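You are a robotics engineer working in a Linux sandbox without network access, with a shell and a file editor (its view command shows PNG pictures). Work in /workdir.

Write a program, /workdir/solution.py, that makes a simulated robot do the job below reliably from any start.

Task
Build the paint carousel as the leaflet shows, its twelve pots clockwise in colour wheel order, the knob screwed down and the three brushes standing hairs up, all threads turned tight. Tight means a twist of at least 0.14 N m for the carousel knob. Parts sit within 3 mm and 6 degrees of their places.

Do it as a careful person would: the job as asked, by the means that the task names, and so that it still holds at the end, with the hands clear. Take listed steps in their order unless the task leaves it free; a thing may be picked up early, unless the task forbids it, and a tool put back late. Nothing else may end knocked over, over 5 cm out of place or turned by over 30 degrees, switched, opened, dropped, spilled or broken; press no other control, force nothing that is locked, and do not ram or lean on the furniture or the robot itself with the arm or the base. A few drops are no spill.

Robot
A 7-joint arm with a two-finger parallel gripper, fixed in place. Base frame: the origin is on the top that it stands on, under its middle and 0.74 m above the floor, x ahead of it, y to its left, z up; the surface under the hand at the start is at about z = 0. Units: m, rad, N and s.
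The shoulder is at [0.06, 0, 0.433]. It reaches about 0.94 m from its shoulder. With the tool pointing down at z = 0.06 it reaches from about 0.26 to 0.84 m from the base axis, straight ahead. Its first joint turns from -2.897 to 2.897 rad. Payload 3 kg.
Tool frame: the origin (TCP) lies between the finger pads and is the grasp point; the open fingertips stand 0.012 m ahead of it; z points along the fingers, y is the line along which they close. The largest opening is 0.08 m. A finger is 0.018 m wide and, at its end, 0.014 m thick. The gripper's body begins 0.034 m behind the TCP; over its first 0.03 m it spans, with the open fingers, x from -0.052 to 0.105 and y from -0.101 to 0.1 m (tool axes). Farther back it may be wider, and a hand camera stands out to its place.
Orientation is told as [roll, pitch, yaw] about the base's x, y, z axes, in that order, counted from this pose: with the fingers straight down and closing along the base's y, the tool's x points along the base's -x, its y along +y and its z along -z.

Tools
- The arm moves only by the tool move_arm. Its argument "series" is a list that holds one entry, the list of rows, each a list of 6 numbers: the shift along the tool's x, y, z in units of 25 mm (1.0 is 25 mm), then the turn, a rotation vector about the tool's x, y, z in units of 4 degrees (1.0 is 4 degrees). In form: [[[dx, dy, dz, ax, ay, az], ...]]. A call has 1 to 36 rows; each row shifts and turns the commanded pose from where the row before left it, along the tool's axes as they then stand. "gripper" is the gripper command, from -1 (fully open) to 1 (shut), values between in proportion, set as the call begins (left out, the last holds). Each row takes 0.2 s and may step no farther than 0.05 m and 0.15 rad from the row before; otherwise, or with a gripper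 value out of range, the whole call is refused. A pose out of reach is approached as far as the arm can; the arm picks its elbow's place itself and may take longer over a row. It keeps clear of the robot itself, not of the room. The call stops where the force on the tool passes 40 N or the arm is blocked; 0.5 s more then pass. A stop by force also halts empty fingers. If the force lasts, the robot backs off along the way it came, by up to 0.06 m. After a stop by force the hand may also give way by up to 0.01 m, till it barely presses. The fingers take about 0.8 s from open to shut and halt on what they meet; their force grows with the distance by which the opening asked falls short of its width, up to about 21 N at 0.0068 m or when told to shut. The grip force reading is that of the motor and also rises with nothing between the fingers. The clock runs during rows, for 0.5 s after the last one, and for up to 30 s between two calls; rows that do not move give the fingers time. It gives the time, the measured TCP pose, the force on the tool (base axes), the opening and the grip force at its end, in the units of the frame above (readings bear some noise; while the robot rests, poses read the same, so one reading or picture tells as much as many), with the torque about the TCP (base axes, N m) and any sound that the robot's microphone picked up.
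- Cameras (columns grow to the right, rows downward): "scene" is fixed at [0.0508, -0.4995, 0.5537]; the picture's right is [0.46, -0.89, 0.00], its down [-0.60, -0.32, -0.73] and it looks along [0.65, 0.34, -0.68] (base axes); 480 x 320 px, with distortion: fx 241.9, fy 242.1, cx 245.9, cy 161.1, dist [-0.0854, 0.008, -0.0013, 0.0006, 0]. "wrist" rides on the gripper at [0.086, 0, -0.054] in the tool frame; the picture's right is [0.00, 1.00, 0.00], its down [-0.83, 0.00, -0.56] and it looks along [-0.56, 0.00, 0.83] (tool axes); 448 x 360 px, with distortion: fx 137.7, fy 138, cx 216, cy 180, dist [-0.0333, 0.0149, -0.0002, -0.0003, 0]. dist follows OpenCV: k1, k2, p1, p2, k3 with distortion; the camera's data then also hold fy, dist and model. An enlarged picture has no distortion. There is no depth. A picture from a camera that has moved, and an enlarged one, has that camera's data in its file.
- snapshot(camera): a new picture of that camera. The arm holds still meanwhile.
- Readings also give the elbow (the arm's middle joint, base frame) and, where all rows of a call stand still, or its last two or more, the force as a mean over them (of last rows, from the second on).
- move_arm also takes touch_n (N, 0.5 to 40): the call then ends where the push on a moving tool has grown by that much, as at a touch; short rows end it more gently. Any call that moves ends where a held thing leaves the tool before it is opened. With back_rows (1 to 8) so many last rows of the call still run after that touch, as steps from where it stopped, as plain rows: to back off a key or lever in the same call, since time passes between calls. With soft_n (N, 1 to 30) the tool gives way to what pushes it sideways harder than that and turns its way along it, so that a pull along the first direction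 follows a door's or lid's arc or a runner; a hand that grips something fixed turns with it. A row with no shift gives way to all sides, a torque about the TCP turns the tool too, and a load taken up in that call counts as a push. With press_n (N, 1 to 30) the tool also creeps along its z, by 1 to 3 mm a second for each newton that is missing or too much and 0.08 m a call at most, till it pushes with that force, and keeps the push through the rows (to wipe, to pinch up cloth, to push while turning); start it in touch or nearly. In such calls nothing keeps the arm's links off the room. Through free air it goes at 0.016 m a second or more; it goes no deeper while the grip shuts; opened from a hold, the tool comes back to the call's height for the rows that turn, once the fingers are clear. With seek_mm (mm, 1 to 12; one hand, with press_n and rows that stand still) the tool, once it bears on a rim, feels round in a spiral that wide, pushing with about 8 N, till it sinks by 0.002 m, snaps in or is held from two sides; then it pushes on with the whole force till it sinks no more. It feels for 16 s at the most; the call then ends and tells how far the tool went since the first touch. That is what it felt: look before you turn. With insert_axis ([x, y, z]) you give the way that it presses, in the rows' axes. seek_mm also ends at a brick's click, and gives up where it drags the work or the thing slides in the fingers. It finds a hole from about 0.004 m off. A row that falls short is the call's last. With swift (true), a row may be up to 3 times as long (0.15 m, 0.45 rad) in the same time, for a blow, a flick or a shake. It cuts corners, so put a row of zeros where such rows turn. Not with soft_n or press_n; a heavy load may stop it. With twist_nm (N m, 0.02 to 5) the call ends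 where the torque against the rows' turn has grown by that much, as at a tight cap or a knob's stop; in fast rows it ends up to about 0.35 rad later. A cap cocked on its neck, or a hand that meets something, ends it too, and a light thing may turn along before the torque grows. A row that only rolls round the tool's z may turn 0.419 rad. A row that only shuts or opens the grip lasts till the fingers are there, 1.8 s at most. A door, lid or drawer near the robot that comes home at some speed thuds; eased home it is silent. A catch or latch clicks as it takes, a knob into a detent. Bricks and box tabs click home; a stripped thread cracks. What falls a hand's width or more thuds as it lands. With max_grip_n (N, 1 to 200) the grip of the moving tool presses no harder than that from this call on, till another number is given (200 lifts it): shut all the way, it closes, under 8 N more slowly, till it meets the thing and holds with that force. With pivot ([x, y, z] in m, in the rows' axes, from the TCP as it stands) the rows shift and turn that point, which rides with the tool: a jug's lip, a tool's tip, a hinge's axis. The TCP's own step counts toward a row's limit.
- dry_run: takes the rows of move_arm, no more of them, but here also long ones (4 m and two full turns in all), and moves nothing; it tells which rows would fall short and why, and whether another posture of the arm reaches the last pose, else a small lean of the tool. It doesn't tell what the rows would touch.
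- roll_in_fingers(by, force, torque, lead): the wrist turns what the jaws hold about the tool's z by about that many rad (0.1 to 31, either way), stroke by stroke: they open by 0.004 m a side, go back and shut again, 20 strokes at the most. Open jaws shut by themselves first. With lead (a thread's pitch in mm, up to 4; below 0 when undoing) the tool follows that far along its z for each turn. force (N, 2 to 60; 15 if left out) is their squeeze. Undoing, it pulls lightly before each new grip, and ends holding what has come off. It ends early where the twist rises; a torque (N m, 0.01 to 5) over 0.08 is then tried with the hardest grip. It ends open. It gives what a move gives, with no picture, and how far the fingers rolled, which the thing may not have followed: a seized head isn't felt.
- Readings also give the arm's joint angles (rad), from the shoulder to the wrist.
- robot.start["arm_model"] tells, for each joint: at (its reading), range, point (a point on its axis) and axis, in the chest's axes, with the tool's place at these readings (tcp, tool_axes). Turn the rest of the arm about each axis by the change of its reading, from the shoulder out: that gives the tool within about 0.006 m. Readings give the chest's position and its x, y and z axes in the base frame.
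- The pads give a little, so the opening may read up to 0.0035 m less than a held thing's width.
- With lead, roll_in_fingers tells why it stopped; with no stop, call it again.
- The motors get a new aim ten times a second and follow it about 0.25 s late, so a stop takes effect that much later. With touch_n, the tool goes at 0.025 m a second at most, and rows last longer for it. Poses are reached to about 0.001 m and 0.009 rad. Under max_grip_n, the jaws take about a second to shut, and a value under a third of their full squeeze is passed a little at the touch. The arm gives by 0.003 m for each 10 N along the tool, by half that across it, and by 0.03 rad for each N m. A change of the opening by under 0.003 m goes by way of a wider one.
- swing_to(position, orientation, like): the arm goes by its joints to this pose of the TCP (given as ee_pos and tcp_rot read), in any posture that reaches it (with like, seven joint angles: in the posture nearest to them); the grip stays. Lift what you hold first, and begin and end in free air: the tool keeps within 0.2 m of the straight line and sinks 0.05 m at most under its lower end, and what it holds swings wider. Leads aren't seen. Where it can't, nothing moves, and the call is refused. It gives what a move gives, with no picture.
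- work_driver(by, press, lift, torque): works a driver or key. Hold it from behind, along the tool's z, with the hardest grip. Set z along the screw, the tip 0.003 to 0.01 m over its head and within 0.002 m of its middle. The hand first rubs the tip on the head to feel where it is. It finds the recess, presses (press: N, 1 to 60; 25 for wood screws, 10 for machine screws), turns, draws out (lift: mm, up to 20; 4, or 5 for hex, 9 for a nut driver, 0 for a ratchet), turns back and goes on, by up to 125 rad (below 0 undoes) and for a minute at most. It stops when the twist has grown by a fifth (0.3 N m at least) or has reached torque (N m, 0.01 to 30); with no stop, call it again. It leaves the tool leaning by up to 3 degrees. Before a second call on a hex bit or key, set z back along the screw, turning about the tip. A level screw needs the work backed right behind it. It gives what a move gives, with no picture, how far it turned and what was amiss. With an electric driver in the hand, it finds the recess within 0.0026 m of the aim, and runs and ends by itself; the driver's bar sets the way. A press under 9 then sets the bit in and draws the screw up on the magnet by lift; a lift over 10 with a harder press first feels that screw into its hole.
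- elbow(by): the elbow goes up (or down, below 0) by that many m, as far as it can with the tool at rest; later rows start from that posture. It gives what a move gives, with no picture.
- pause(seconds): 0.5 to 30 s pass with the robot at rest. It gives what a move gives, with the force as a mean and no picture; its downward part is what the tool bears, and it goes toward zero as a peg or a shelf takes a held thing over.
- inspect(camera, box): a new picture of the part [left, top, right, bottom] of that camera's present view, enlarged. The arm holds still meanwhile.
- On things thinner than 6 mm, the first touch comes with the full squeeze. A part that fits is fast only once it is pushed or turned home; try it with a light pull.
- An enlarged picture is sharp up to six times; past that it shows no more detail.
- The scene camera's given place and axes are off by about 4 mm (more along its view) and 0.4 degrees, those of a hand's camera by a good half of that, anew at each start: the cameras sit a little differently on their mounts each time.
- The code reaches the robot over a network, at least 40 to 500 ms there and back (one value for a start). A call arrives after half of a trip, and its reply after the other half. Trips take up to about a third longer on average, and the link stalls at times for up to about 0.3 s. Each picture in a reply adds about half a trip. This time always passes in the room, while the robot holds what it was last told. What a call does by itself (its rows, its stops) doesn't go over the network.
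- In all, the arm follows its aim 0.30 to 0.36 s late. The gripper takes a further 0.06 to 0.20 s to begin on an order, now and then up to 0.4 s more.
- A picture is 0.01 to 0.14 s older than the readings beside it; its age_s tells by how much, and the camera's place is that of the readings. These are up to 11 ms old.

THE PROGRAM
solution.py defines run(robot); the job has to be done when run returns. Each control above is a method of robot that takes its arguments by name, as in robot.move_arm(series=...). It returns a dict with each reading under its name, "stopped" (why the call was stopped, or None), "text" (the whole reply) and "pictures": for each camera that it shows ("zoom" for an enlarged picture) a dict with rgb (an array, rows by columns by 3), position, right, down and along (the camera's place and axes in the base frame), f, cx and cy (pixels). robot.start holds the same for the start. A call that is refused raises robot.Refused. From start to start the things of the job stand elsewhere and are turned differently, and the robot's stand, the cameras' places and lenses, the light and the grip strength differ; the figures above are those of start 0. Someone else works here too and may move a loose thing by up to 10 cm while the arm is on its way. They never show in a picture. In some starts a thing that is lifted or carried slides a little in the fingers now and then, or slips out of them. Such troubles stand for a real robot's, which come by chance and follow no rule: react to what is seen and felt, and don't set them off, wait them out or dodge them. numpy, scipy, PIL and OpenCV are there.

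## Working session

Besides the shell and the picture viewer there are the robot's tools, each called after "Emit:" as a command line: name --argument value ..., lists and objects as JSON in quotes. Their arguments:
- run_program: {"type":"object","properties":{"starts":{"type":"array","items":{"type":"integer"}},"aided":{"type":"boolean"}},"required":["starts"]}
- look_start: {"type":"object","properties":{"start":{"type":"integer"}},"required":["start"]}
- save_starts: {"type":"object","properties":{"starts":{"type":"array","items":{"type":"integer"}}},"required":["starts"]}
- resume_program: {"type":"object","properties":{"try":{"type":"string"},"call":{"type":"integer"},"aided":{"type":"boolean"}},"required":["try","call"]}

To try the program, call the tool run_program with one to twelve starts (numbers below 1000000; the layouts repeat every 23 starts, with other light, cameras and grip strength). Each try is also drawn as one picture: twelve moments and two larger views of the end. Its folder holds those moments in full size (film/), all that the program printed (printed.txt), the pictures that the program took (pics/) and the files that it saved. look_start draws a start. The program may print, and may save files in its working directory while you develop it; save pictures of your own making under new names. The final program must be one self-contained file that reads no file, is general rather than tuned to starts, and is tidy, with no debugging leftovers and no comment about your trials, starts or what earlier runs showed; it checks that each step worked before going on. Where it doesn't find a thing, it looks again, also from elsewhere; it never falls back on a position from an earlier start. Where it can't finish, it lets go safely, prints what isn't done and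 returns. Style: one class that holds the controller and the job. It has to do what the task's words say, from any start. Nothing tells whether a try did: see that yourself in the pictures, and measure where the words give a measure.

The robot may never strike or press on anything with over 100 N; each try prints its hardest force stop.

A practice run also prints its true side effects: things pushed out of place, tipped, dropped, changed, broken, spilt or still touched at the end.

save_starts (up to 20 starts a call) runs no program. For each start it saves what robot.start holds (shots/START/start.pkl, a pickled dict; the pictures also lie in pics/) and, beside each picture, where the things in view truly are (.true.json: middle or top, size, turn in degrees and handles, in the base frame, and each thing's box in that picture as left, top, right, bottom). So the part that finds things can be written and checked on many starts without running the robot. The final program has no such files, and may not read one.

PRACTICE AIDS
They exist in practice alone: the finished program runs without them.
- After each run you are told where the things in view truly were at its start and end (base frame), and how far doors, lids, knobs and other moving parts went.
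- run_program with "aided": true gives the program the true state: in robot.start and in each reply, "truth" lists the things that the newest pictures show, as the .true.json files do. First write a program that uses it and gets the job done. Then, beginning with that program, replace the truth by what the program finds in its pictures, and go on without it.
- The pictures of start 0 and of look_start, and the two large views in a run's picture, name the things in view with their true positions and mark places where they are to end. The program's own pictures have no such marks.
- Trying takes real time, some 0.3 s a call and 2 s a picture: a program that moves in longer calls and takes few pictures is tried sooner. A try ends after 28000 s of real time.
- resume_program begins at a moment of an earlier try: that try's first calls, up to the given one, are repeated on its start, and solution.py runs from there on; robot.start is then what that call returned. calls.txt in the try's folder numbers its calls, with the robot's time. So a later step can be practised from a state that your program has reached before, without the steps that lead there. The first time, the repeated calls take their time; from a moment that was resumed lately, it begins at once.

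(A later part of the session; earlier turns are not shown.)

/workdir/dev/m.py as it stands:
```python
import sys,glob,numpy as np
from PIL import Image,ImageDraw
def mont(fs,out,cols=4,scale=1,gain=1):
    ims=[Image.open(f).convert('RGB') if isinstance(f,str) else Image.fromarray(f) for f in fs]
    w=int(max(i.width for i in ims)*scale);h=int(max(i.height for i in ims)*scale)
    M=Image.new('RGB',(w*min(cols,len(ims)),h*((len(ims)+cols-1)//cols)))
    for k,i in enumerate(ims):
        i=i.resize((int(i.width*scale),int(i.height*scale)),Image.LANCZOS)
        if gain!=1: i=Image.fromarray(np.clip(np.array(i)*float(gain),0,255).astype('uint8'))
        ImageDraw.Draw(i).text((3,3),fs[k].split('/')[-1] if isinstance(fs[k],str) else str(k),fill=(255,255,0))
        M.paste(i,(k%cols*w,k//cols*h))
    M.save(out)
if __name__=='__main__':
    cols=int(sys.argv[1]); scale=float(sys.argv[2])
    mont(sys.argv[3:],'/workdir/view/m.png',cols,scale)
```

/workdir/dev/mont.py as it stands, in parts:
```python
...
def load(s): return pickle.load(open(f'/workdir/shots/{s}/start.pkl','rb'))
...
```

Emit:
run_program --starts '[0,1,2,3,4,5,6,7,8,9,10,11]'

```text
start 0: the program ran to its end; ended at 19 s after 23 calls; force stops 0; side effects: none; picture: runs/010_start0/film.png
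truly, at the start (base frame, m): carousel foot middle [0.583, 0.042, 0.074], turned 143.0 degrees; bronze washer middle [0.498, 0.292, 0.014], turned -122.0 degrees; pot turntable middle [0.681, 0.431, 0.024], turned 63.0 degrees; red paint pot middle [0.452, -0.007, 0.023], turned -112.0 degrees; coral paint pot middle [0.126, -0.32, 0.023], turned 92.0 degrees; orange paint pot middle [0.337, 0.085, 0.023], turned -108.0 degrees; amber paint pot middle [0.257, -0.402, 0.023], turned 137.0 degrees; yellow paint pot middle [0.301, -0.244, 0.023], turned 110.0 degrees; lime paint pot middle [0.301, 0.022, 0.023], turned -151.0 degrees; green paint pot middle [0.48, -0.108, 0.023], turned 104.0 degrees; teal paint pot middle [0.351, -0.118, 0.023], turned -89.0 degrees; blue paint pot middle [0.341, -0.038, 0.023], turned 6.0 degrees; indigo paint pot middle [0.369, -0.199, 0.023], turned -98.0 degrees; violet paint pot middle [0.252, -0.101, 0.023], turned 42.0 degrees; magenta paint pot middle [0.452, -0.386, 0.023], turned -83.0 degrees; spacer sleeve middle [0.445, 0.145, 0.01], turned 120.0 degrees
truly, at the end (base frame, m): carousel foot middle [0.583, 0.042, 0.074], turned 143.0 degrees; bronze washer middle [0.498, 0.292, 0.014], turned -122.0 degrees; pot turntable middle [0.681, 0.431, 0.024], turned 63.0 degrees; red paint pot middle [0.452, -0.007, 0.023], turned -112.0 degrees; coral paint pot middle [0.126, -0.32, 0.023], turned 92.0 degrees; orange paint pot middle [0.337, 0.085, 0.023], turned -108.0 degrees; amber paint pot middle [0.257, -0.402, 0.023], turned 137.0 degrees; yellow paint pot middle [0.301, -0.244, 0.023], turned 110.0 degrees; lime paint pot middle [0.301, 0.022, 0.023], turned -151.0 degrees; green paint pot middle [0.48, -0.108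, 0.023], turned 104.0 degrees; teal paint pot middle [0.351, -0.118, 0.023], turned -89.0 degrees; blue paint pot middle [0.341, -0.038, 0.023], turned 6.0 degrees; indigo paint pot middle [0.369, -0.199, 0.023], turned -98.0 degrees; violet paint pot middle [0.252, -0.101, 0.023], turned 42.0 degrees; magenta paint pot middle [0.452, -0.386, 0.023], turned -83.0 degrees; spacer sleeve middle [0.445, 0.145, 0.01], turned 120.0 degrees

start 1: the program ran to its end; ended at 15 s after 22 calls; force stops 0; side effects: none; picture: runs/010_start1/film.png
truly, at the start (base frame, m): carousel foot middle [0.34, 0.492, 0.074], turned -4.0 degrees; bronze washer middle [0.21, 0.558, 0.014], turned -92.0 degrees; pot turntable middle [0.257, 0.755, 0.024], turned 103.0 degrees; red paint pot middle [0.516, -0.036, 0.023], turned 104.0 degrees; coral paint pot middle [0.582, 0.071, 0.023], turned 12.0 degrees; orange paint pot middle [0.314, 0.347, 0.023], turned -114.0 degrees; amber paint pot middle [0.353, 0.237, 0.023], turned 22.0 degrees; yellow paint pot middle [0.204, 0.152, 0.023], turned 98.0 degrees; lime paint pot middle [0.372, 0.157, 0.023], turned 153.0 degrees; green paint pot middle [0.259, 0.27, 0.023], turned 176.0 degrees; teal paint pot middle [0.335, -0.017, 0.023], turned -42.0 degrees; blue paint pot middle [0.383, -0.096, 0.023], turned 179.0 degrees; indigo paint pot middle [0.428, 0.237, 0.023], turned -67.0 degrees; violet paint pot middle [0.398, -0.004, 0.023], turned -158.0 degrees; magenta paint pot middle [0.251, -0.023, 0.023], turned -18.0 degrees; spacer sleeve middle [0.175, 0.483, 0.01], turned 82.0 degrees
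truly, at the end (base frame, m): carousel foot middle [0.34, 0.492, 0.074], turned -4.0 degrees; bronze washer middle [0.21, 0.558, 0.014], turned -92.0 degrees; pot turntable middle [0.257, 0.755, 0.024], turned 103.0 degrees; red paint pot middle [0.516, -0.036, 0.023], turned 104.0 degrees; coral paint pot middle [0.582, 0.071, 0.023], turned 12.0 degrees; orange paint pot middle [0.314, 0.347, 0.023], turned -114.0 degrees; amber paint pot middle [0.353, 0.237, 0.023], turned 22.0 degrees; yellow paint pot middle [0.204, 0.152, 0.023], turned 98.0 degrees; lime paint pot middle [0.372, 0.157, 0.023], turned 153.0 degrees; green paint pot middle [0.259, 0.27, 0.023], turned 176.0 degrees; teal paint pot middle [0.335, -0.017, 0.023], turned -42.0 degrees; blue paint pot middle [0.383, -0.096, 0.023], turned 179.0 degrees; indigo paint pot middle [0.428, 0.237, 0.023], turned -67.0 degrees; violet paint pot middle [0.398, -0.004, 0.023], turned -158.0 degrees; magenta paint pot middle [0.251, -0.023, 0.023], turned -18.0 degrees; spacer sleeve middle [0.175, 0.483, 0.01], turned 82.0 degrees

start 2: the program ran to its end; ended at 19 s after 23 calls; force stops 0; side effects: none; picture: runs/010_start2/film.png
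truly, at the start (base frame, m): carousel foot middle [0.4, 0.297, 0.074], turned -107.0 degrees; bronze washer middle [0.196, 0.144, 0.014], turned -11.0 degrees; pot turntable middle [-0.092, 0.32, 0.024], turned 11.0 degrees; red paint pot middle [0.544, 0.561, 0.023], turned 26.0 degrees; coral paint pot middle [0.71, 0.367, 0.023], turned -25.0 degrees; orange paint pot middle [0.619, 0.375, 0.023], turned 82.0 degrees; amber paint pot middle [0.422, 0.442, 0.023], turned 84.0 degrees; yellow paint pot middle [0.385, 0.075, 0.023], turned -65.0 degrees; lime paint pot middle [0.492, 0.165, 0.023], turned 34.0 degrees; green paint pot middle [0.798, 0.355, 0.023], turned -35.0 degrees; teal paint pot middle [0.618, 0.095, 0.023], turned 9.0 degrees; blue paint pot middle [0.358, 0.141, 0.023], turned -145.0 degrees; indigo paint pot middle [0.62, 0.608, 0.023], turned 78.0 degrees; violet paint pot middle [0.783, 0.263, 0.023], turned 57.0 degrees; magenta paint pot middle [0.557, 0.295, 0.023], turned -69.0 degrees; spacer sleeve middle [0.253, 0.403, 0.01], turned 39.0 degrees
truly, at the end (base frame, m): carousel foot middle [0.4, 0.297, 0.074], turned -107.0 degrees; bronze washer middle [0.196, 0.144, 0.014], turned -11.0 degrees; pot turntable middle [-0.092, 0.32, 0.024], turned 11.0 degrees; red paint pot middle [0.544, 0.561, 0.023], turned 26.0 degrees; coral paint pot middle [0.71, 0.367, 0.023], turned -25.0 degrees; orange paint pot middle [0.619, 0.375, 0.023], turned 82.0 degrees; amber paint pot middle [0.422, 0.442, 0.023], turned 84.0 degrees; yellow paint pot middle [0.385, 0.075, 0.023], turned -65.0 degrees; lime paint pot middle [0.492, 0.165, 0.023], turned 34.0 degrees; green paint pot middle [0.798, 0.355, 0.023], turned -35.0 degrees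; teal paint pot middle [0.618, 0.095, 0.023], turned 9.0 degrees; blue paint pot middle [0.358, 0.141, 0.023], turned -145.0 degrees; indigo paint pot middle [0.62, 0.608, 0.023], turned 78.0 degrees; violet paint pot middle [0.783, 0.263, 0.023], turned 57.0 degrees; magenta paint pot middle [0.557, 0.295, 0.023], turned -69.0 degrees; spacer sleeve middle [0.253, 0.403, 0.01], turned 39.0 degrees

start 3: the program ran to its end; ended at 27 s after 29 calls; force stops 0; side effects: none; picture: runs/010_start3/film.png
truly, at the start (base frame, m): carousel foot middle [0.381, 0.389, 0.074], turned -161.0 degrees; bronze washer middle [0.147, 0.455, 0.014], turned -70.0 degrees; pot turntable middle [0.276, 0.714, 0.024], turned -118.0 degrees; coral paint pot middle [0.344, -0.139, 0.023], turned 176.0 degrees; orange paint pot middle [0.414, 0.256, 0.023], turned 31.0 degrees; amber paint pot middle [0.215, 0.277, 0.023], turned 19.0 degrees; yellow paint pot middle [0.203, 0.341, 0.023], turned -58.0 degrees; lime paint pot middle [0.24, 0.43, 0.023], turned -153.0 degrees; green paint pot middle [0.178, 0.125, 0.023], turned -108.0 degrees; teal paint pot middle [0.589, -0.075, 0.023], turned -36.0 degrees; blue paint pot middle [0.431, 0.185, 0.023], turned -96.0 degrees; indigo paint pot middle [0.381, 0.064, 0.023], turned -96.0 degrees; violet paint pot middle [0.282, -0.043, 0.023], turned 85.0 degrees; magenta paint pot middle [0.276, 0.243, 0.023], turned 103.0 degrees; spacer sleeve middle [0.373, 0.123, 0.01], turned 120.0 degrees; brush block middle [0.097, 0.335, 0.02], turned -11.0 degrees
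truly, at the end (base frame, m): carousel foot middle [0.381, 0.389, 0.074], turned -161.0 degrees; bronze washer middle [0.147, 0.455, 0.014], turned -70.0 degrees; pot turntable middle [0.276, 0.714, 0.024], turned -118.0 degrees; coral paint pot middle [0.344, -0.139, 0.023], turned 176.0 degrees; orange paint pot middle [0.414, 0.256, 0.023], turned 31.0 degrees; amber paint pot middle [0.215, 0.277, 0.023], turned 19.0 degrees; yellow paint pot middle [0.203, 0.341, 0.023], turned -58.0 degrees; lime paint pot middle [0.24, 0.43, 0.023], turned -153.0 degrees; green paint pot middle [0.178, 0.125, 0.023], turned -108.0 degrees; teal paint pot middle [0.589, -0.075, 0.023], turned -36.0 degrees; blue paint pot middle [0.431, 0.185, 0.023], turned -96.0 degrees; indigo paint pot middle [0.381, 0.064, 0.023], turned -96.0 degrees; violet paint pot middle [0.282, -0.043, 0.023], turned 85.0 degrees; magenta paint pot middle [0.276, 0.243, 0.023], turned 103.0 degrees; spacer sleeve middle [0.373, 0.123, 0.01], turned 120.0 degrees; brush block middle [0.097, 0.335, 0.02], turned -11.0 degrees

start 4: the program ran to its end; ended at 17 s after 23 calls; force stops 0; side effects: none; picture: runs/010_start4/film.png
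truly, at the start (base frame, m): carousel foot middle [0.476, -0.341, 0.074], turned 93.0 degrees; bronze washer middle [0.511, -0.174, 0.014], turned 178.0 degrees; pot turntable middle [0.772, -0.189, 0.024], turned 32.0 degrees; red paint pot middle [0.301, -0.454, 0.023], turned -18.0 degrees; coral paint pot middle [0.025, -0.266, 0.023], turned 47.0 degrees; orange paint pot middle [0.121, -0.332, 0.023], turned 114.0 degrees; amber paint pot middle [0.333, -0.316, 0.023], turned 8.0 degrees; yellow paint pot middle [0.101, -0.576, 0.023], turned 67.0 degrees; lime paint pot middle [0.287, -0.138, 0.023], turned -114.0 degrees; green paint pot middle [0.002, -0.629, 0.023], turned 92.0 degrees; teal paint pot middle [0.017, -0.35, 0.023], turned 6.0 degrees; blue paint pot middle [0.264, -0.314, 0.023], turned -129.0 degrees; indigo paint pot middle [0.085, -0.203, 0.023], turned -21.0 degrees; violet paint pot middle [0.327, -0.388, 0.023], turned 163.0 degrees; magenta paint pot middle [0.001, -0.541, 0.023], turned 10.0 degrees; spacer sleeve middle [0.388, -0.161, 0.01], turned 164.0 degrees
truly, at the end (base frame, m): carousel foot middle [0.476, -0.341, 0.074], turned 93.0 degrees; bronze washer middle [0.511, -0.174, 0.014], turned 178.0 degrees; pot turntable middle [0.772, -0.189, 0.024], turned 32.0 degrees; red paint pot middle [0.301, -0.454, 0.023], turned -18.0 degrees; coral paint pot middle [0.025, -0.266, 0.023], turned 47.0 degrees; orange paint pot middle [0.121, -0.332, 0.023], turned 114.0 degrees; amber paint pot middle [0.333, -0.316, 0.023], turned 8.0 degrees; yellow paint pot middle [0.101, -0.576, 0.023], turned 67.0 degrees; lime paint pot middle [0.287, -0.138, 0.023], turned -114.0 degrees; green paint pot middle [0.002, -0.629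, 0.023], turned 92.0 degrees; teal paint pot middle [0.017, -0.35, 0.023], turned 6.0 degrees; blue paint pot middle [0.264, -0.314, 0.023], turned -129.0 degrees; indigo paint pot middle [0.085, -0.203, 0.023], turned -21.0 degrees; violet paint pot middle [0.327, -0.388, 0.023], turned 163.0 degrees; magenta paint pot middle [0.001, -0.541, 0.023], turned 10.0 degrees; spacer sleeve middle [0.388, -0.161, 0.01], turned 164.0 degrees

start 5: the program ran to its end; ended at 24 s after 22 calls; force stops 0; side effects: none; picture: runs/010_start5/film.png
truly, at the start (base frame, m): carousel foot middle [0.276, 0.271, 0.074], turned -3.0 degrees; bronze washer middle [0.247, 0.118, 0.014], turned 21.0 degrees; pot turntable middle [-0.039, 0.298, 0.024], turned -176.0 degrees; red paint pot middle [0.633, 0.329, 0.023], turned 64.0 degrees; coral paint pot middle [0.757, 0.424, 0.023], turned -17.0 degrees; orange paint pot middle [0.589, 0.185, 0.023], turned -67.0 degrees; amber paint pot middle [0.439, 0.421, 0.023], turned 34.0 degrees; yellow paint pot middle [0.403, 0.336, 0.023], turned -2.0 degrees; lime paint pot middle [0.706, 0.282, 0.023], turned -140.0 degrees; green paint pot middle [0.506, 0.232, 0.023], turned -65.0 degrees; teal paint pot middle [0.639, 0.594, 0.023], turned -58.0 degrees; blue paint pot middle [0.488, 0.588, 0.023], turned -57.0 degrees; indigo paint pot middle [0.395, 0.26, 0.023], turned -37.0 degrees; violet paint pot middle [0.56, 0.329, 0.023], turned -31.0 degrees; magenta paint pot middle [0.565, 0.261, 0.023], turned -103.0 degrees; spacer sleeve middle [0.268, 0.415, 0.01], turned 65.0 degrees
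truly, at the end (base frame, m): carousel foot middle [0.276, 0.271, 0.074], turned -3.0 degrees; bronze washer middle [0.247, 0.118, 0.014], turned 21.0 degrees; pot turntable middle [-0.039, 0.298, 0.024], turned -176.0 degrees; red paint pot middle [0.633, 0.329, 0.023], turned 64.0 degrees; coral paint pot middle [0.757, 0.424, 0.023], turned -17.0 degrees; orange paint pot middle [0.589, 0.185, 0.023], turned -67.0 degrees; amber paint pot middle [0.439, 0.421, 0.023], turned 34.0 degrees; yellow paint pot middle [0.403, 0.336, 0.023], turned -2.0 degrees; lime paint pot middle [0.706, 0.282, 0.023], turned -140.0 degrees; green paint pot middle [0.506, 0.232, 0.023], turned -65.0 degrees; teal paint pot middle [0.639, 0.594, 0.023], turned -58.0 degrees; blue paint pot middle [0.488, 0.588, 0.023], turned -57.0 degrees; indigo paint pot middle [0.395, 0.26, 0.023], turned -37.0 degrees; violet paint pot middle [0.56, 0.329, 0.023], turned -31.0 degrees; magenta paint pot middle [0.565, 0.261, 0.023], turned -103.0 degrees; spacer sleeve middle [0.268, 0.415, 0.01], turned 65.0 degrees

start 6: the program ran to its end; ended at 11 s after 14 calls; force stops 0; side effects: none; picture: runs/010_start6/film.png
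truly, at the start (base frame, m): carousel foot middle [0.521, 0.113, 0.074], turned -137.0 degrees; bronze washer middle [0.477, 0.247, 0.014], turned -113.0 degrees; pot turntable middle [0.758, 0.388, 0.024], turned 49.0 degrees; red paint pot middle [0.139, -0.187, 0.023], turned 69.0 degrees; coral paint pot middle [0.278, -0.117, 0.023], turned 23.0 degrees; orange paint pot middle [0.516, 0.359, 0.023], turned -39.0 degrees; amber paint pot middle [0.54, -0.244, 0.023], turned 53.0 degrees; yellow paint pot middle [0.39, -0.047, 0.023], turned 118.0 degrees; lime paint pot middle [0.28, 0.102, 0.023], turned -7.0 degrees; green paint pot middle [0.491, -0.206, 0.023], turned -75.0 degrees; teal paint pot middle [0.32, -0.328, 0.023], turned 170.0 degrees; blue paint pot middle [0.28, -0.022, 0.023], turned -82.0 degrees; indigo paint pot middle [0.461, -0.058, 0.023], turned 66.0 degrees; violet paint pot middle [0.375, 0.071, 0.023], turned -11.0 degrees; magenta paint pot middle [0.164, -0.042, 0.023], turned 69.0 degrees; spacer sleeve middle [0.675, 0.211, 0.01], turned -176.0 degrees
truly, at the end (base frame, m): carousel foot middle [0.521, 0.113, 0.074], turned -137.0 degrees; bronze washer middle [0.477, 0.247, 0.014], turned -113.0 degrees; pot turntable middle [0.758, 0.388, 0.024], turned 49.0 degrees; red paint pot middle [0.139, -0.187, 0.023], turned 69.0 degrees; coral paint pot middle [0.278, -0.117, 0.023], turned 23.0 degrees; orange paint pot middle [0.516, 0.359, 0.023], turned -39.0 degrees; amber paint pot middle [0.54, -0.244, 0.023], turned 53.0 degrees; yellow paint pot middle [0.39, -0.047, 0.023], turned 118.0 degrees; lime paint pot middle [0.28, 0.102, 0.023], turned -7.0 degrees; green paint pot middle [0.491, -0.206, 0.023],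 turned -75.0 degrees; teal paint pot middle [0.32, -0.328, 0.023], turned 170.0 degrees; blue paint pot middle [0.28, -0.022, 0.023], turned -82.0 degrees; indigo paint pot middle [0.461, -0.058, 0.023], turned 66.0 degrees; violet paint pot middle [0.375, 0.071, 0.023], turned -11.0 degrees; magenta paint pot middle [0.164, -0.042, 0.023], turned 69.0 degrees; spacer sleeve middle [0.675, 0.211, 0.01], turned -176.0 degrees

start 7: the program ran to its end; ended at 17 s after 23 calls; force stops 0; side effects: none; picture: runs/010_start7/film.png
truly, at the start (base frame, m): carousel foot middle [0.543, 0.122, 0.074], turned -135.0 degrees; bronze washer middle [0.462, 0.354, 0.014], turned -150.0 degrees; pot turntable middle [0.753, 0.455, 0.024], turned 5.0 degrees; red paint pot middle [0.218, 0.026, 0.023], turned 144.0 degrees; coral paint pot middle [0.459, -0.172, 0.023], turned 126.0 degrees; orange paint pot middle [0.353, 0.208, 0.023], turned 149.0 degrees; amber paint pot middle [0.248, -0.261, 0.023], turned 41.0 degrees; yellow paint pot middle [0.454, 0.034, 0.023], turned 16.0 degrees; lime paint pot middle [0.29, 0.033, 0.023], turned 64.0 degrees; green paint pot middle [0.391, -0.015, 0.023], turned 50.0 degrees; teal paint pot middle [0.265, -0.042, 0.023], turned -147.0 degrees; blue paint pot middle [0.438, 0.188, 0.023], turned 108.0 degrees; indigo paint pot middle [0.219, -0.145, 0.023], turned 143.0 degrees; violet paint pot middle [0.595, 0.016, 0.023], turned -123.0 degrees; magenta paint pot middle [0.41, -0.327, 0.023], turned -103.0 degrees; spacer sleeve middle [0.565, 0.306, 0.01], turned -12.0 degrees
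truly, at the end (base frame, m): carousel foot middle [0.543, 0.122, 0.074], turned -135.0 degrees; bronze washer middle [0.462, 0.354, 0.014], turned -150.0 degrees; pot turntable middle [0.753, 0.455, 0.024], turned 5.0 degrees; red paint pot middle [0.218, 0.026, 0.023], turned 144.0 degrees; coral paint pot middle [0.459, -0.172, 0.023], turned 126.0 degrees; orange paint pot middle [0.353, 0.208, 0.023], turned 149.0 degrees; amber paint pot middle [0.248, -0.261, 0.023], turned 41.0 degrees; yellow paint pot middle [0.454, 0.034, 0.023], turned 16.0 degrees; lime paint pot middle [0.29, 0.033, 0.023], turned 64.0 degrees; green paint pot middle [0.391, -0.015, 0.023], turned 50.0 degrees; teal paint pot middle [0.265, -0.042, 0.023], turned -147.0 degrees; blue paint pot middle [0.438, 0.188, 0.023], turned 108.0 degrees; indigo paint pot middle [0.219, -0.145, 0.023], turned 143.0 degrees; violet paint pot middle [0.595, 0.016, 0.023], turned -123.0 degrees; magenta paint pot middle [0.41, -0.327, 0.023], turned -103.0 degrees; spacer sleeve middle [0.565, 0.306, 0.01], turned -12.0 degrees

start 8: the program ran to its end; ended at 23 s after 23 calls; force stops 0; side effects: none; picture: runs/010_start8/film.png
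truly, at the start (base frame, m): carousel foot middle [0.362, 0.415, 0.074], turned 139.0 degrees; bronze washer middle [0.244, 0.588, 0.014], turned -66.0 degrees; pot turntable middle [0.214, 0.78, 0.024], turned -98.0 degrees; red paint pot middle [0.256, 0.146, 0.023], turned -176.0 degrees; coral paint pot middle [0.41, -0.011, 0.023], turned -57.0 degrees; orange paint pot middle [0.212, 0.261, 0.023], turned -157.0 degrees; amber paint pot middle [0.397, 0.078, 0.023], turned -46.0 degrees; yellow paint pot middle [0.185, 0.09, 0.023], turned 0.0 degrees; lime paint pot middle [0.362, 0.184, 0.023], turned 31.0 degrees; green paint pot middle [0.468, -0.085, 0.023], turned 149.0 degrees; teal paint pot middle [0.39, 0.265, 0.023], turned -30.0 degrees; blue paint pot middle [0.312, 0.034, 0.023], turned 152.0 degrees; indigo paint pot middle [0.451, 0.237, 0.023], turned -70.0 degrees; violet paint pot middle [0.154, 0.381, 0.023], turned 60.0 degrees; magenta paint pot middle [0.22, -0.055, 0.023], turned -104.0 degrees; spacer sleeve middle [0.212, 0.395, 0.01], turned -140.0 degrees
truly, at the end (base frame, m): carousel foot middle [0.362, 0.415, 0.074], turned 139.0 degrees; bronze washer middle [0.244, 0.588, 0.014], turned -66.0 degrees; pot turntable middle [0.214, 0.78, 0.024], turned -98.0 degrees; red paint pot middle [0.256, 0.146, 0.023], turned -176.0 degrees; orange paint pot middle [0.212, 0.261, 0.023], turned -157.0 degrees; yellow paint pot middle [0.185, 0.09, 0.023], turned 0.0 degrees; lime paint pot middle [0.362, 0.184, 0.023], turned 31.0 degrees; green paint pot middle [0.468, -0.085, 0.023], turned 149.0 degrees; teal paint pot middle [0.39, 0.265, 0.023], turned -30.0 degrees; indigo paint pot middle [0.451, 0.237, 0.023], turned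 -70.0 degrees; violet paint pot middle [0.154, 0.381, 0.023], turned 60.0 degrees; spacer sleeve middle [0.212, 0.395, 0.01], turned -140.0 degrees; brush block middle [0.058, 0.365, 0.02], turned 173.0 degrees; stencil brush middle [0.494, 0.158, 0.08], turned -99.0 degrees; stencil brush middle [0.487, 0.111, 0.08], turned -99.0 degrees; stencil brush middle [0.479, 0.064, 0.08], turned -99.0 degrees

start 9: the program ran to its end; ended at 20 s after 27 calls; force stops 0; side effects: none; picture: runs/010_start9/film.png
truly, at the start (base frame, m): carousel foot middle [0.28, 0.348, 0.074], turned 0.0 degrees; bronze washer middle [0.172, 0.129, 0.014], turned -8.0 degrees; pot turntable middle [-0.045, 0.323, 0.024], turned -13.0 degrees; red paint pot middle [0.762, 0.295, 0.023], turned 45.0 degrees; coral paint pot middle [0.703, 0.508, 0.023], turned 84.0 degrees; orange paint pot middle [0.307, 0.461, 0.023], turned 28.0 degrees; amber paint pot middle [0.49, 0.265, 0.023], turned -121.0 degrees; yellow paint pot middle [0.395, 0.388, 0.023], turned 155.0 degrees; lime paint pot middle [0.801, 0.367, 0.023], turned 36.0 degrees; green paint pot middle [0.417, 0.315, 0.023], turned -91.0 degrees; teal paint pot middle [0.445, 0.115, 0.023], turned 142.0 degrees; blue paint pot middle [0.558, 0.605, 0.023], turned 105.0 degrees; indigo paint pot middle [0.488, 0.382, 0.023], turned -113.0 degrees; violet paint pot middle [0.595, 0.331, 0.023], turned -117.0 degrees; magenta paint pot middle [0.551, 0.39, 0.023], turned -81.0 degrees; spacer sleeve middle [0.208, 0.197, 0.01], turned 108.0 degrees
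truly, at the end (base frame, m): carousel foot middle [0.28, 0.348, 0.074], turned 0.0 degrees; bronze washer middle [0.172, 0.129, 0.014], turned -8.0 degrees; pot turntable middle [-0.045, 0.323, 0.024], turned -13.0 degrees; red paint pot middle [0.762, 0.295, 0.023], turned 45.0 degrees; coral paint pot middle [0.703, 0.508, 0.023], turned 84.0 degrees; orange paint pot middle [0.307, 0.461, 0.023], turned 28.0 degrees; amber paint pot middle [0.49, 0.265, 0.023], turned -121.0 degrees; yellow paint pot middle [0.395, 0.388, 0.023], turned 155.0 degrees; lime paint pot middle [0.801, 0.367, 0.023], turned 36.0 degrees; green paint pot middle [0.417, 0.315, 0.023], turned -91.0 degrees; teal paint pot middle [0.445, 0.115, 0.023], turned 142.0 degrees; blue paint pot middle [0.558, 0.605, 0.023], turned 105.0 degrees; indigo paint pot middle [0.488, 0.382, 0.023], turned -113.0 degrees; violet paint pot middle [0.595, 0.331, 0.023], turned -117.0 degrees; magenta paint pot middle [0.551, 0.39, 0.023], turned -81.0 degrees; spacer sleeve middle [0.208, 0.197, 0.01], turned 108.0 degrees

start 10: the program ran to its end; ended at 16 s after 22 calls; force stops 0; side effects: none; picture: runs/010_start10/film.png
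truly, at the start (base frame, m): carousel foot middle [0.383, 0.489, 0.074], turned -12.0 degrees; bronze washer middle [0.237, 0.478, 0.014], turned -71.0 degrees; pot turntable middle [0.3, 0.784, 0.024], turned 20.0 degrees; red paint pot middle [0.21, 0.104, 0.023], turned -41.0 degrees; coral paint pot middle [0.321, -0.018, 0.023], turned -153.0 degrees; orange paint pot middle [0.149, 0.442, 0.023], turned -104.0 degrees; amber paint pot middle [0.62, 0.105, 0.023], turned -163.0 degrees; yellow paint pot middle [0.534, -0.052, 0.023], turned 116.0 degrees; lime paint pot middle [0.341, 0.074, 0.023], turned 94.0 degrees; green paint pot middle [0.354, 0.283, 0.023], turned -97.0 degrees; teal paint pot middle [0.404, 0.014, 0.023], turned 177.0 degrees; blue paint pot middle [0.542, 0.123, 0.023], turned -114.0 degrees; indigo paint pot middle [0.446, -0.048, 0.023], turned -98.0 degrees; violet paint pot middle [0.108, 0.382, 0.023], turned -138.0 degrees; magenta paint pot middle [0.428, 0.246, 0.023], turned 82.0 degrees; spacer sleeve middle [0.066, 0.502, 0.01], turned -168.0 degrees
truly, at the end (base frame, m): carousel foot middle [0.383, 0.489, 0.074], turned -12.0 degrees; bronze washer middle [0.237, 0.478, 0.014], turned -71.0 degrees; pot turntable middle [0.3, 0.784, 0.024], turned 20.0 degrees; red paint pot middle [0.21, 0.104, 0.023], turned -41.0 degrees; coral paint pot middle [0.321, -0.018, 0.023], turned -153.0 degrees; orange paint pot middle [0.149, 0.442, 0.023], turned -104.0 degrees; amber paint pot middle [0.62, 0.105, 0.023], turned -163.0 degrees; yellow paint pot middle [0.534, -0.052, 0.023], turned 116.0 degrees; lime paint pot middle [0.341, 0.074, 0.023], turned 94.0 degrees; green paint pot middle [0.354, 0.283, 0.023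], turned -97.0 degrees; teal paint pot middle [0.404, 0.014, 0.023], turned 177.0 degrees; blue paint pot middle [0.542, 0.123, 0.023], turned -114.0 degrees; indigo paint pot middle [0.446, -0.048, 0.023], turned -98.0 degrees; violet paint pot middle [0.108, 0.382, 0.023], turned -138.0 degrees; magenta paint pot middle [0.428, 0.246, 0.023], turned 82.0 degrees; spacer sleeve middle [0.066, 0.502, 0.01], turned -168.0 degrees

start 11: the program ran to its end; ended at 15 s after 19 calls; force stops 0; side effects: none; picture: runs/010_start11/film.png
truly, at the start (base frame, m): carousel foot middle [0.306, 0.413, 0.074], turned -87.0 degrees; bronze washer middle [0.195, 0.544, 0.014], turned -100.0 degrees; pot turntable middle [0.229, 0.774, 0.024], turned -150.0 degrees; red paint pot middle [0.648, 0.187, 0.023], turned 105.0 degrees; coral paint pot middle [0.578, 0.122, 0.023], turned -81.0 degrees; orange paint pot middle [0.248, 0.282, 0.023], turned -43.0 degrees; amber paint pot middle [0.422, 0.287, 0.023], turned 172.0 degrees; yellow paint pot middle [0.297, 0.01, 0.023], turned 123.0 degrees; lime paint pot middle [0.314, 0.2, 0.023], turned 43.0 degrees; green paint pot middle [0.173, 0.027, 0.023], turned -87.0 degrees; teal paint pot middle [0.35, 0.081, 0.023], turned -63.0 degrees; indigo paint pot middle [0.398, -0.043, 0.023], turned -16.0 degrees; violet paint pot middle [0.481, -0.075, 0.023], turned 61.0 degrees; magenta paint pot middle [0.238, -0.084, 0.023], turned -115.0 degrees; spacer sleeve middle [0.181, 0.441, 0.01], turned -116.0 degrees; brush block middle [0.088, 0.538, 0.02], turned 89.0 degrees
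truly, at the end (base frame, m): carousel foot middle [0.306, 0.413, 0.074], turned -87.0 degrees; bronze washer middle [0.195, 0.544, 0.014], turned -100.0 degrees; pot turntable middle [0.229, 0.774, 0.024], turned -150.0 degrees; red paint pot middle [0.648, 0.187, 0.023], turned 105.0 degrees; coral paint pot middle [0.578, 0.122, 0.023], turned -81.0 degrees; orange paint pot middle [0.248, 0.282, 0.023], turned -43.0 degrees; amber paint pot middle [0.422, 0.287, 0.023], turned 172.0 degrees; yellow paint pot middle [0.297, 0.01, 0.023], turned 123.0 degrees; lime paint pot middle [0.314, 0.2, 0.023], turned 43.0 degrees; teal paint pot middle [0.35, 0.081, 0.023], turned -63.0 degrees; blue paint pot middle [0.077, 0.339, 0.023], turned 86.0 degrees; indigo paint pot middle [0.398, -0.043, 0.023], turned -16.0 degrees; violet paint pot middle [0.481, -0.075, 0.023], turned 61.0 degrees; magenta paint pot middle [0.238, -0.084, 0.023], turned -115.0 degrees; spacer sleeve middle [0.181, 0.441, 0.01], turned -116.0 degrees; brush block middle [0.088, 0.538, 0.02], turned 89.0 degrees
```

```bash
cd /workdir/dev; cat > t6.py <<'E'
from v0 import *
from m import mont
import sys
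def warp(p,z,x0,y0,W,H,res):
    X,Y=np.meshgrid(x0+res*np.arange(W),y0+res*np.arange(H)); P=np.dstack([X,Y,0*X+z])
    q=(P-p['position'])@np.array([p['right'],p['down'],p['along']]).T
    a=q[...,:2]/np.maximum(q[...,2:],1e-3)
    if 'dist' in p:
        r2=(a**2).sum(-1,keepdims=True); a=a*(1+p['dist'][0]*r2+p['dist'][1]*r2**2)
    uv=(a*p['f']+[p['cx'],p['cy']]).astype(np.float32); h,w=p['rgb'].shape[:2]
    ok=(q[...,2]>0.01)&(uv[...,0]>0)&(uv[...,0]<w-1)&(uv[...,1]>0)&(uv[...,1]<h-1)
    return cv2.remap(p['rgb'],uv[...,0],uv[...,1],cv2.INTER_LINEAR),ok,uv
if __name__=='__main__':
  ims=[]
  for s in (6,11,4,9):
    S=pickle.load(open(f'../runs/010_start{s}/survey.pkl','rb'))
    res=0.002;W=650;H=900 
    out=np.zeros((H,W,3),'uint8');best=np.full((H,W),1e9)
    for az,ps in S:
        for k,p in enumerate(ps):
            im,ok,uv=warp(p,0,-0.3,-0.8,W,H,res)
            if k==0: ok&=uv[...,1]<280
            c=abs(uv[...,0]-224)+(1000 if k==0 else 0); m=ok&(c<best); out[m]=im[m]; best[m]=c[m]
    for x in np.arange(-0.3,1,0.1):
        for y in np.arange(-0.8,1,0.1): cv2.circle(out,(int(round((x+.3)/res)),int(round((y+.8)/res))),1 if abs(x)+abs(y)>1e-6 else 4,(255,0,0),-1)
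    ims.append(out[::-1].copy())
  mont(ims,'../view/m.png',4,0.75,1.2)
  S=pickle.load(open(f'../runs/010_start6/survey.pkl','rb'))
  mont([p['rgb'] for az,ps in S for p in ps],'../view/m1.png',3)
E
python3 t6.py
```

```text
(no output)
```

View /workdir/view/m.png

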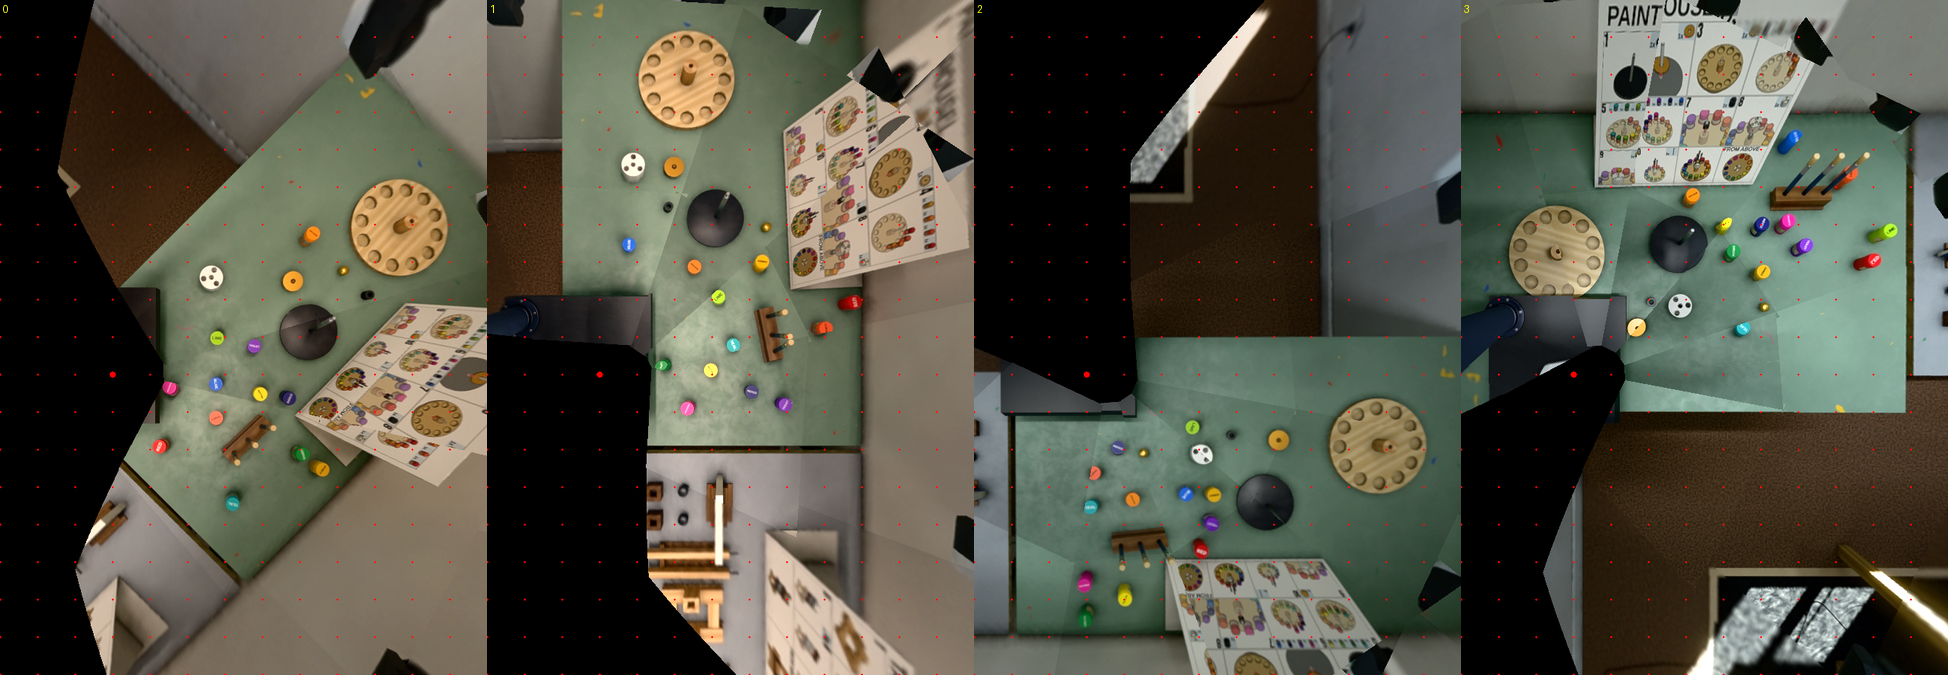

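View /workdir/view/m1.png

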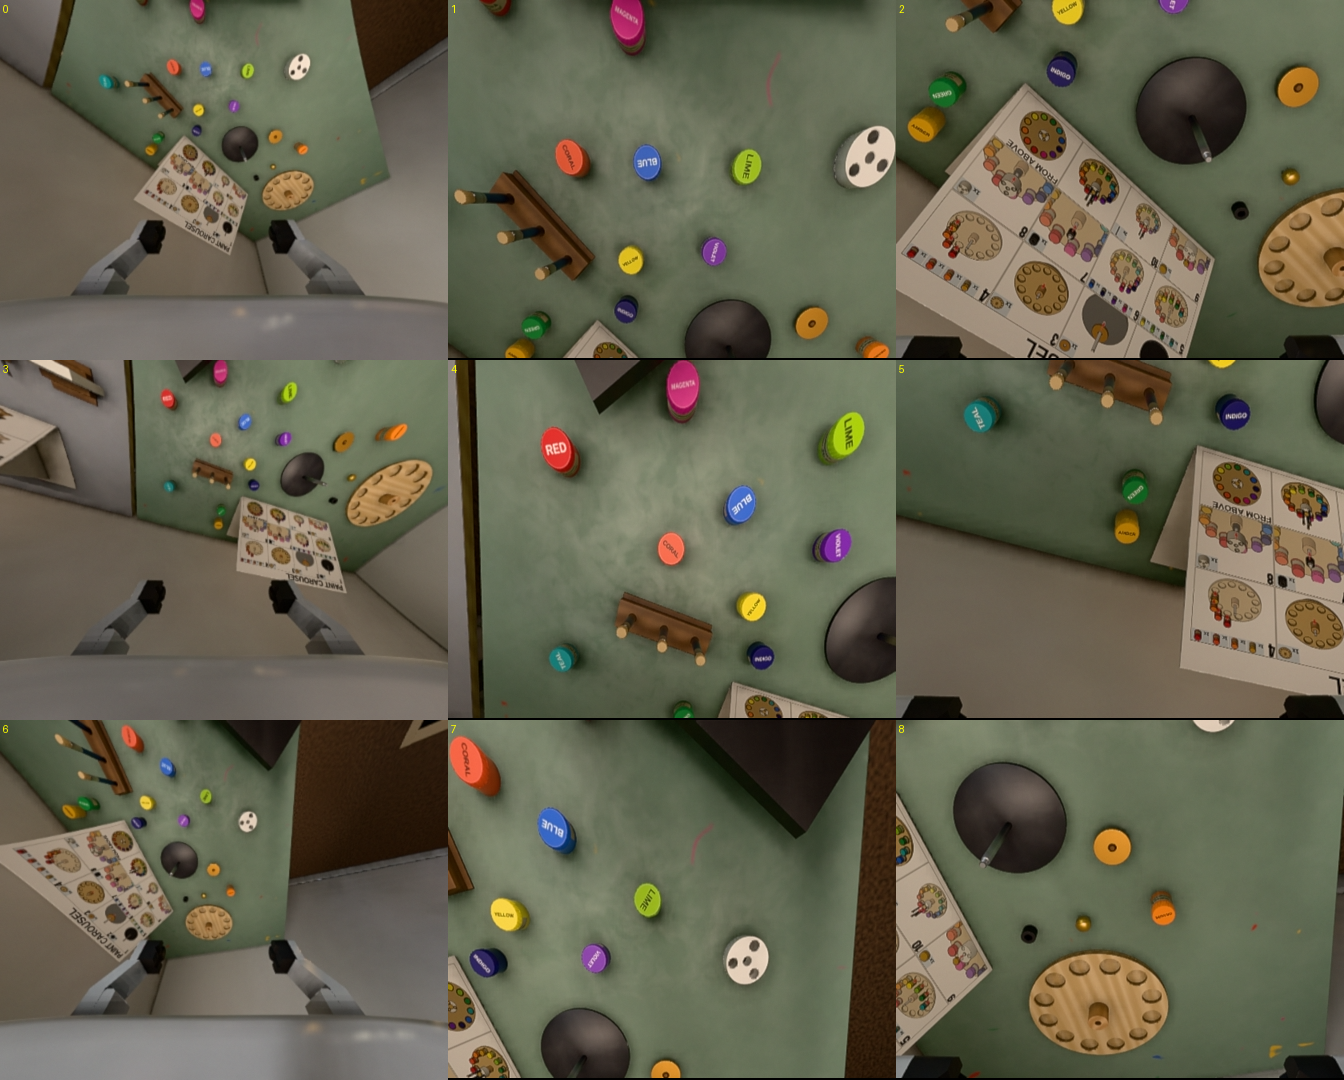

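```bash
cd /workdir/dev; cat > t7.py <<'E'
from v0 import *
from m import mont
np.set_printoptions(precision=3,suppress=True,linewidth=150)
def ray(p,uv):
    K=np.array([[p['f'],0,p['cx']],[0,p.get('fy',p['f']),p['cy']],[0,0,1]])
    a=cv2.undistortPoints(np.array([[uv]],float),K,np.array(p.get('dist',np.zeros(5)),float))[0,0]
    d=np.array([*a,1])@np.array([p['right'],p['down'],p['along']]); return p['position'],d/np.linalg.norm(d)
def tri(*obs):
    A=np.zeros((3,3));b=np.zeros(3)
    for p,uv in obs:
        c,d=ray(p,uv); Q=np.eye(3)-np.outer(d,d); A+=Q; b+=Q@c
    return np.linalg.solve(A,b)
def onz(p,uv,z): c,d=ray(p,uv); return c+d*(z-c[2])/d[2]
if __name__=='__main__':
    V=[p for az,ps in pickle.load(open('../runs/010_start6/survey.pkl','rb')) for p in ps]
    A=tri((V[2],(128,85)),(V[5],(301,86))); B=onz(V[2],(319,259),0.0); print('A',A,'B',B,np.linalg.norm(A-B))
    A2=tri((V[5],(284,308)),(V[0],(134,198)),(V[3],(237,210)),(V[6],(-2,126))); B2=tri((V[0],(231,253)),(V[3],(346,232))); print('top',A2,B2,np.linalg.norm(A2-B2),np.linalg.norm((A2-A)[:2]))
    print('strut',onz(V[5],(255,201),0),np.linalg.norm(onz(V[5],(255,201),0)-A))
    for z in (0.1,0.08): print(z,onz(V[4],(149,40),z),onz(V[4],(151,53),z),onz(V[7],(349,118),z),onz(V[7],(355,112),z))
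    sc=pickle.load(open('../shots/10/start.pkl','rb'))['pictures']['scene']
    print('plate',onz(sc,(309,214),0.1),onz(sc,(427,213),0.1),onz(sc,(309,318),0.1))
    sc=pickle.load(open('../shots/1/start.pkl','rb'))['pictures']['scene']
    print('plate',[onz(sc,u,0.1) for u in((317,174),(343,305),(464,275),(352,283))])
    sc=pickle.load(open('../shots/22/start.pkl','rb'))['pictures']['scene']
    print('plate',[onz(sc,u,0.1) for u in((243,167),(310,240),(386,178),(312,228))])
    sc=pickle.load(open('../shots/6/start.pkl','rb'))['pictures']['scene']
    print('plate',[onz(sc,u,0.1) for u in((163,178),(268,181),(170,122),(180,112))])
E
python3 t7.py; cd ..; sed -i 's/^    pickle.dump(pics.*/&/' solution.py
```

```text
A [ 0.486 -0.11   0.011] B [0.783 0.192 0.   ] 0.42375451699066885
top [ 0.598 -0.216  0.253] [0.902 0.092 0.25 ] 0.4332189265253778 0.1545862336539355
strut [ 0.624 -0.243  0.   ] 0.19176055327615352
0.1 [ 0.148 -0.125  0.1  ] [ 0.155 -0.128  0.1  ] [0.154 0.212 0.1  ] [0.147 0.214 0.1  ]
0.08 [ 0.141 -0.125  0.08 ] [ 0.149 -0.128  0.08 ] [0.148 0.215 0.08 ] [0.141 0.217 0.08 ]
plate [0.141 0.219 0.1  ] [ 0.141 -0.135  0.1  ] [-0.147  0.229  0.1  ]
plate [array([0.148, 0.233, 0.1  ]), array([-0.211,  0.232,  0.1  ]), array([-0.192, -0.116,  0.1  ]), array([-0.16 ,  0.197,  0.1  ])]
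plate [array([0.146, 0.22 , 0.1  ]), array([-0.174,  0.211,  0.1  ]), array([-0.192, -0.12 ,  0.1  ]), array([-0.15 ,  0.181,  0.1  ])]
plate [array([-0.194, -0.126,  0.1  ]), array([ 0.138, -0.155,  0.1  ]), array([-0.206,  0.121,  0.1  ]), array([-0.174,  0.174,  0.1  ])]
```

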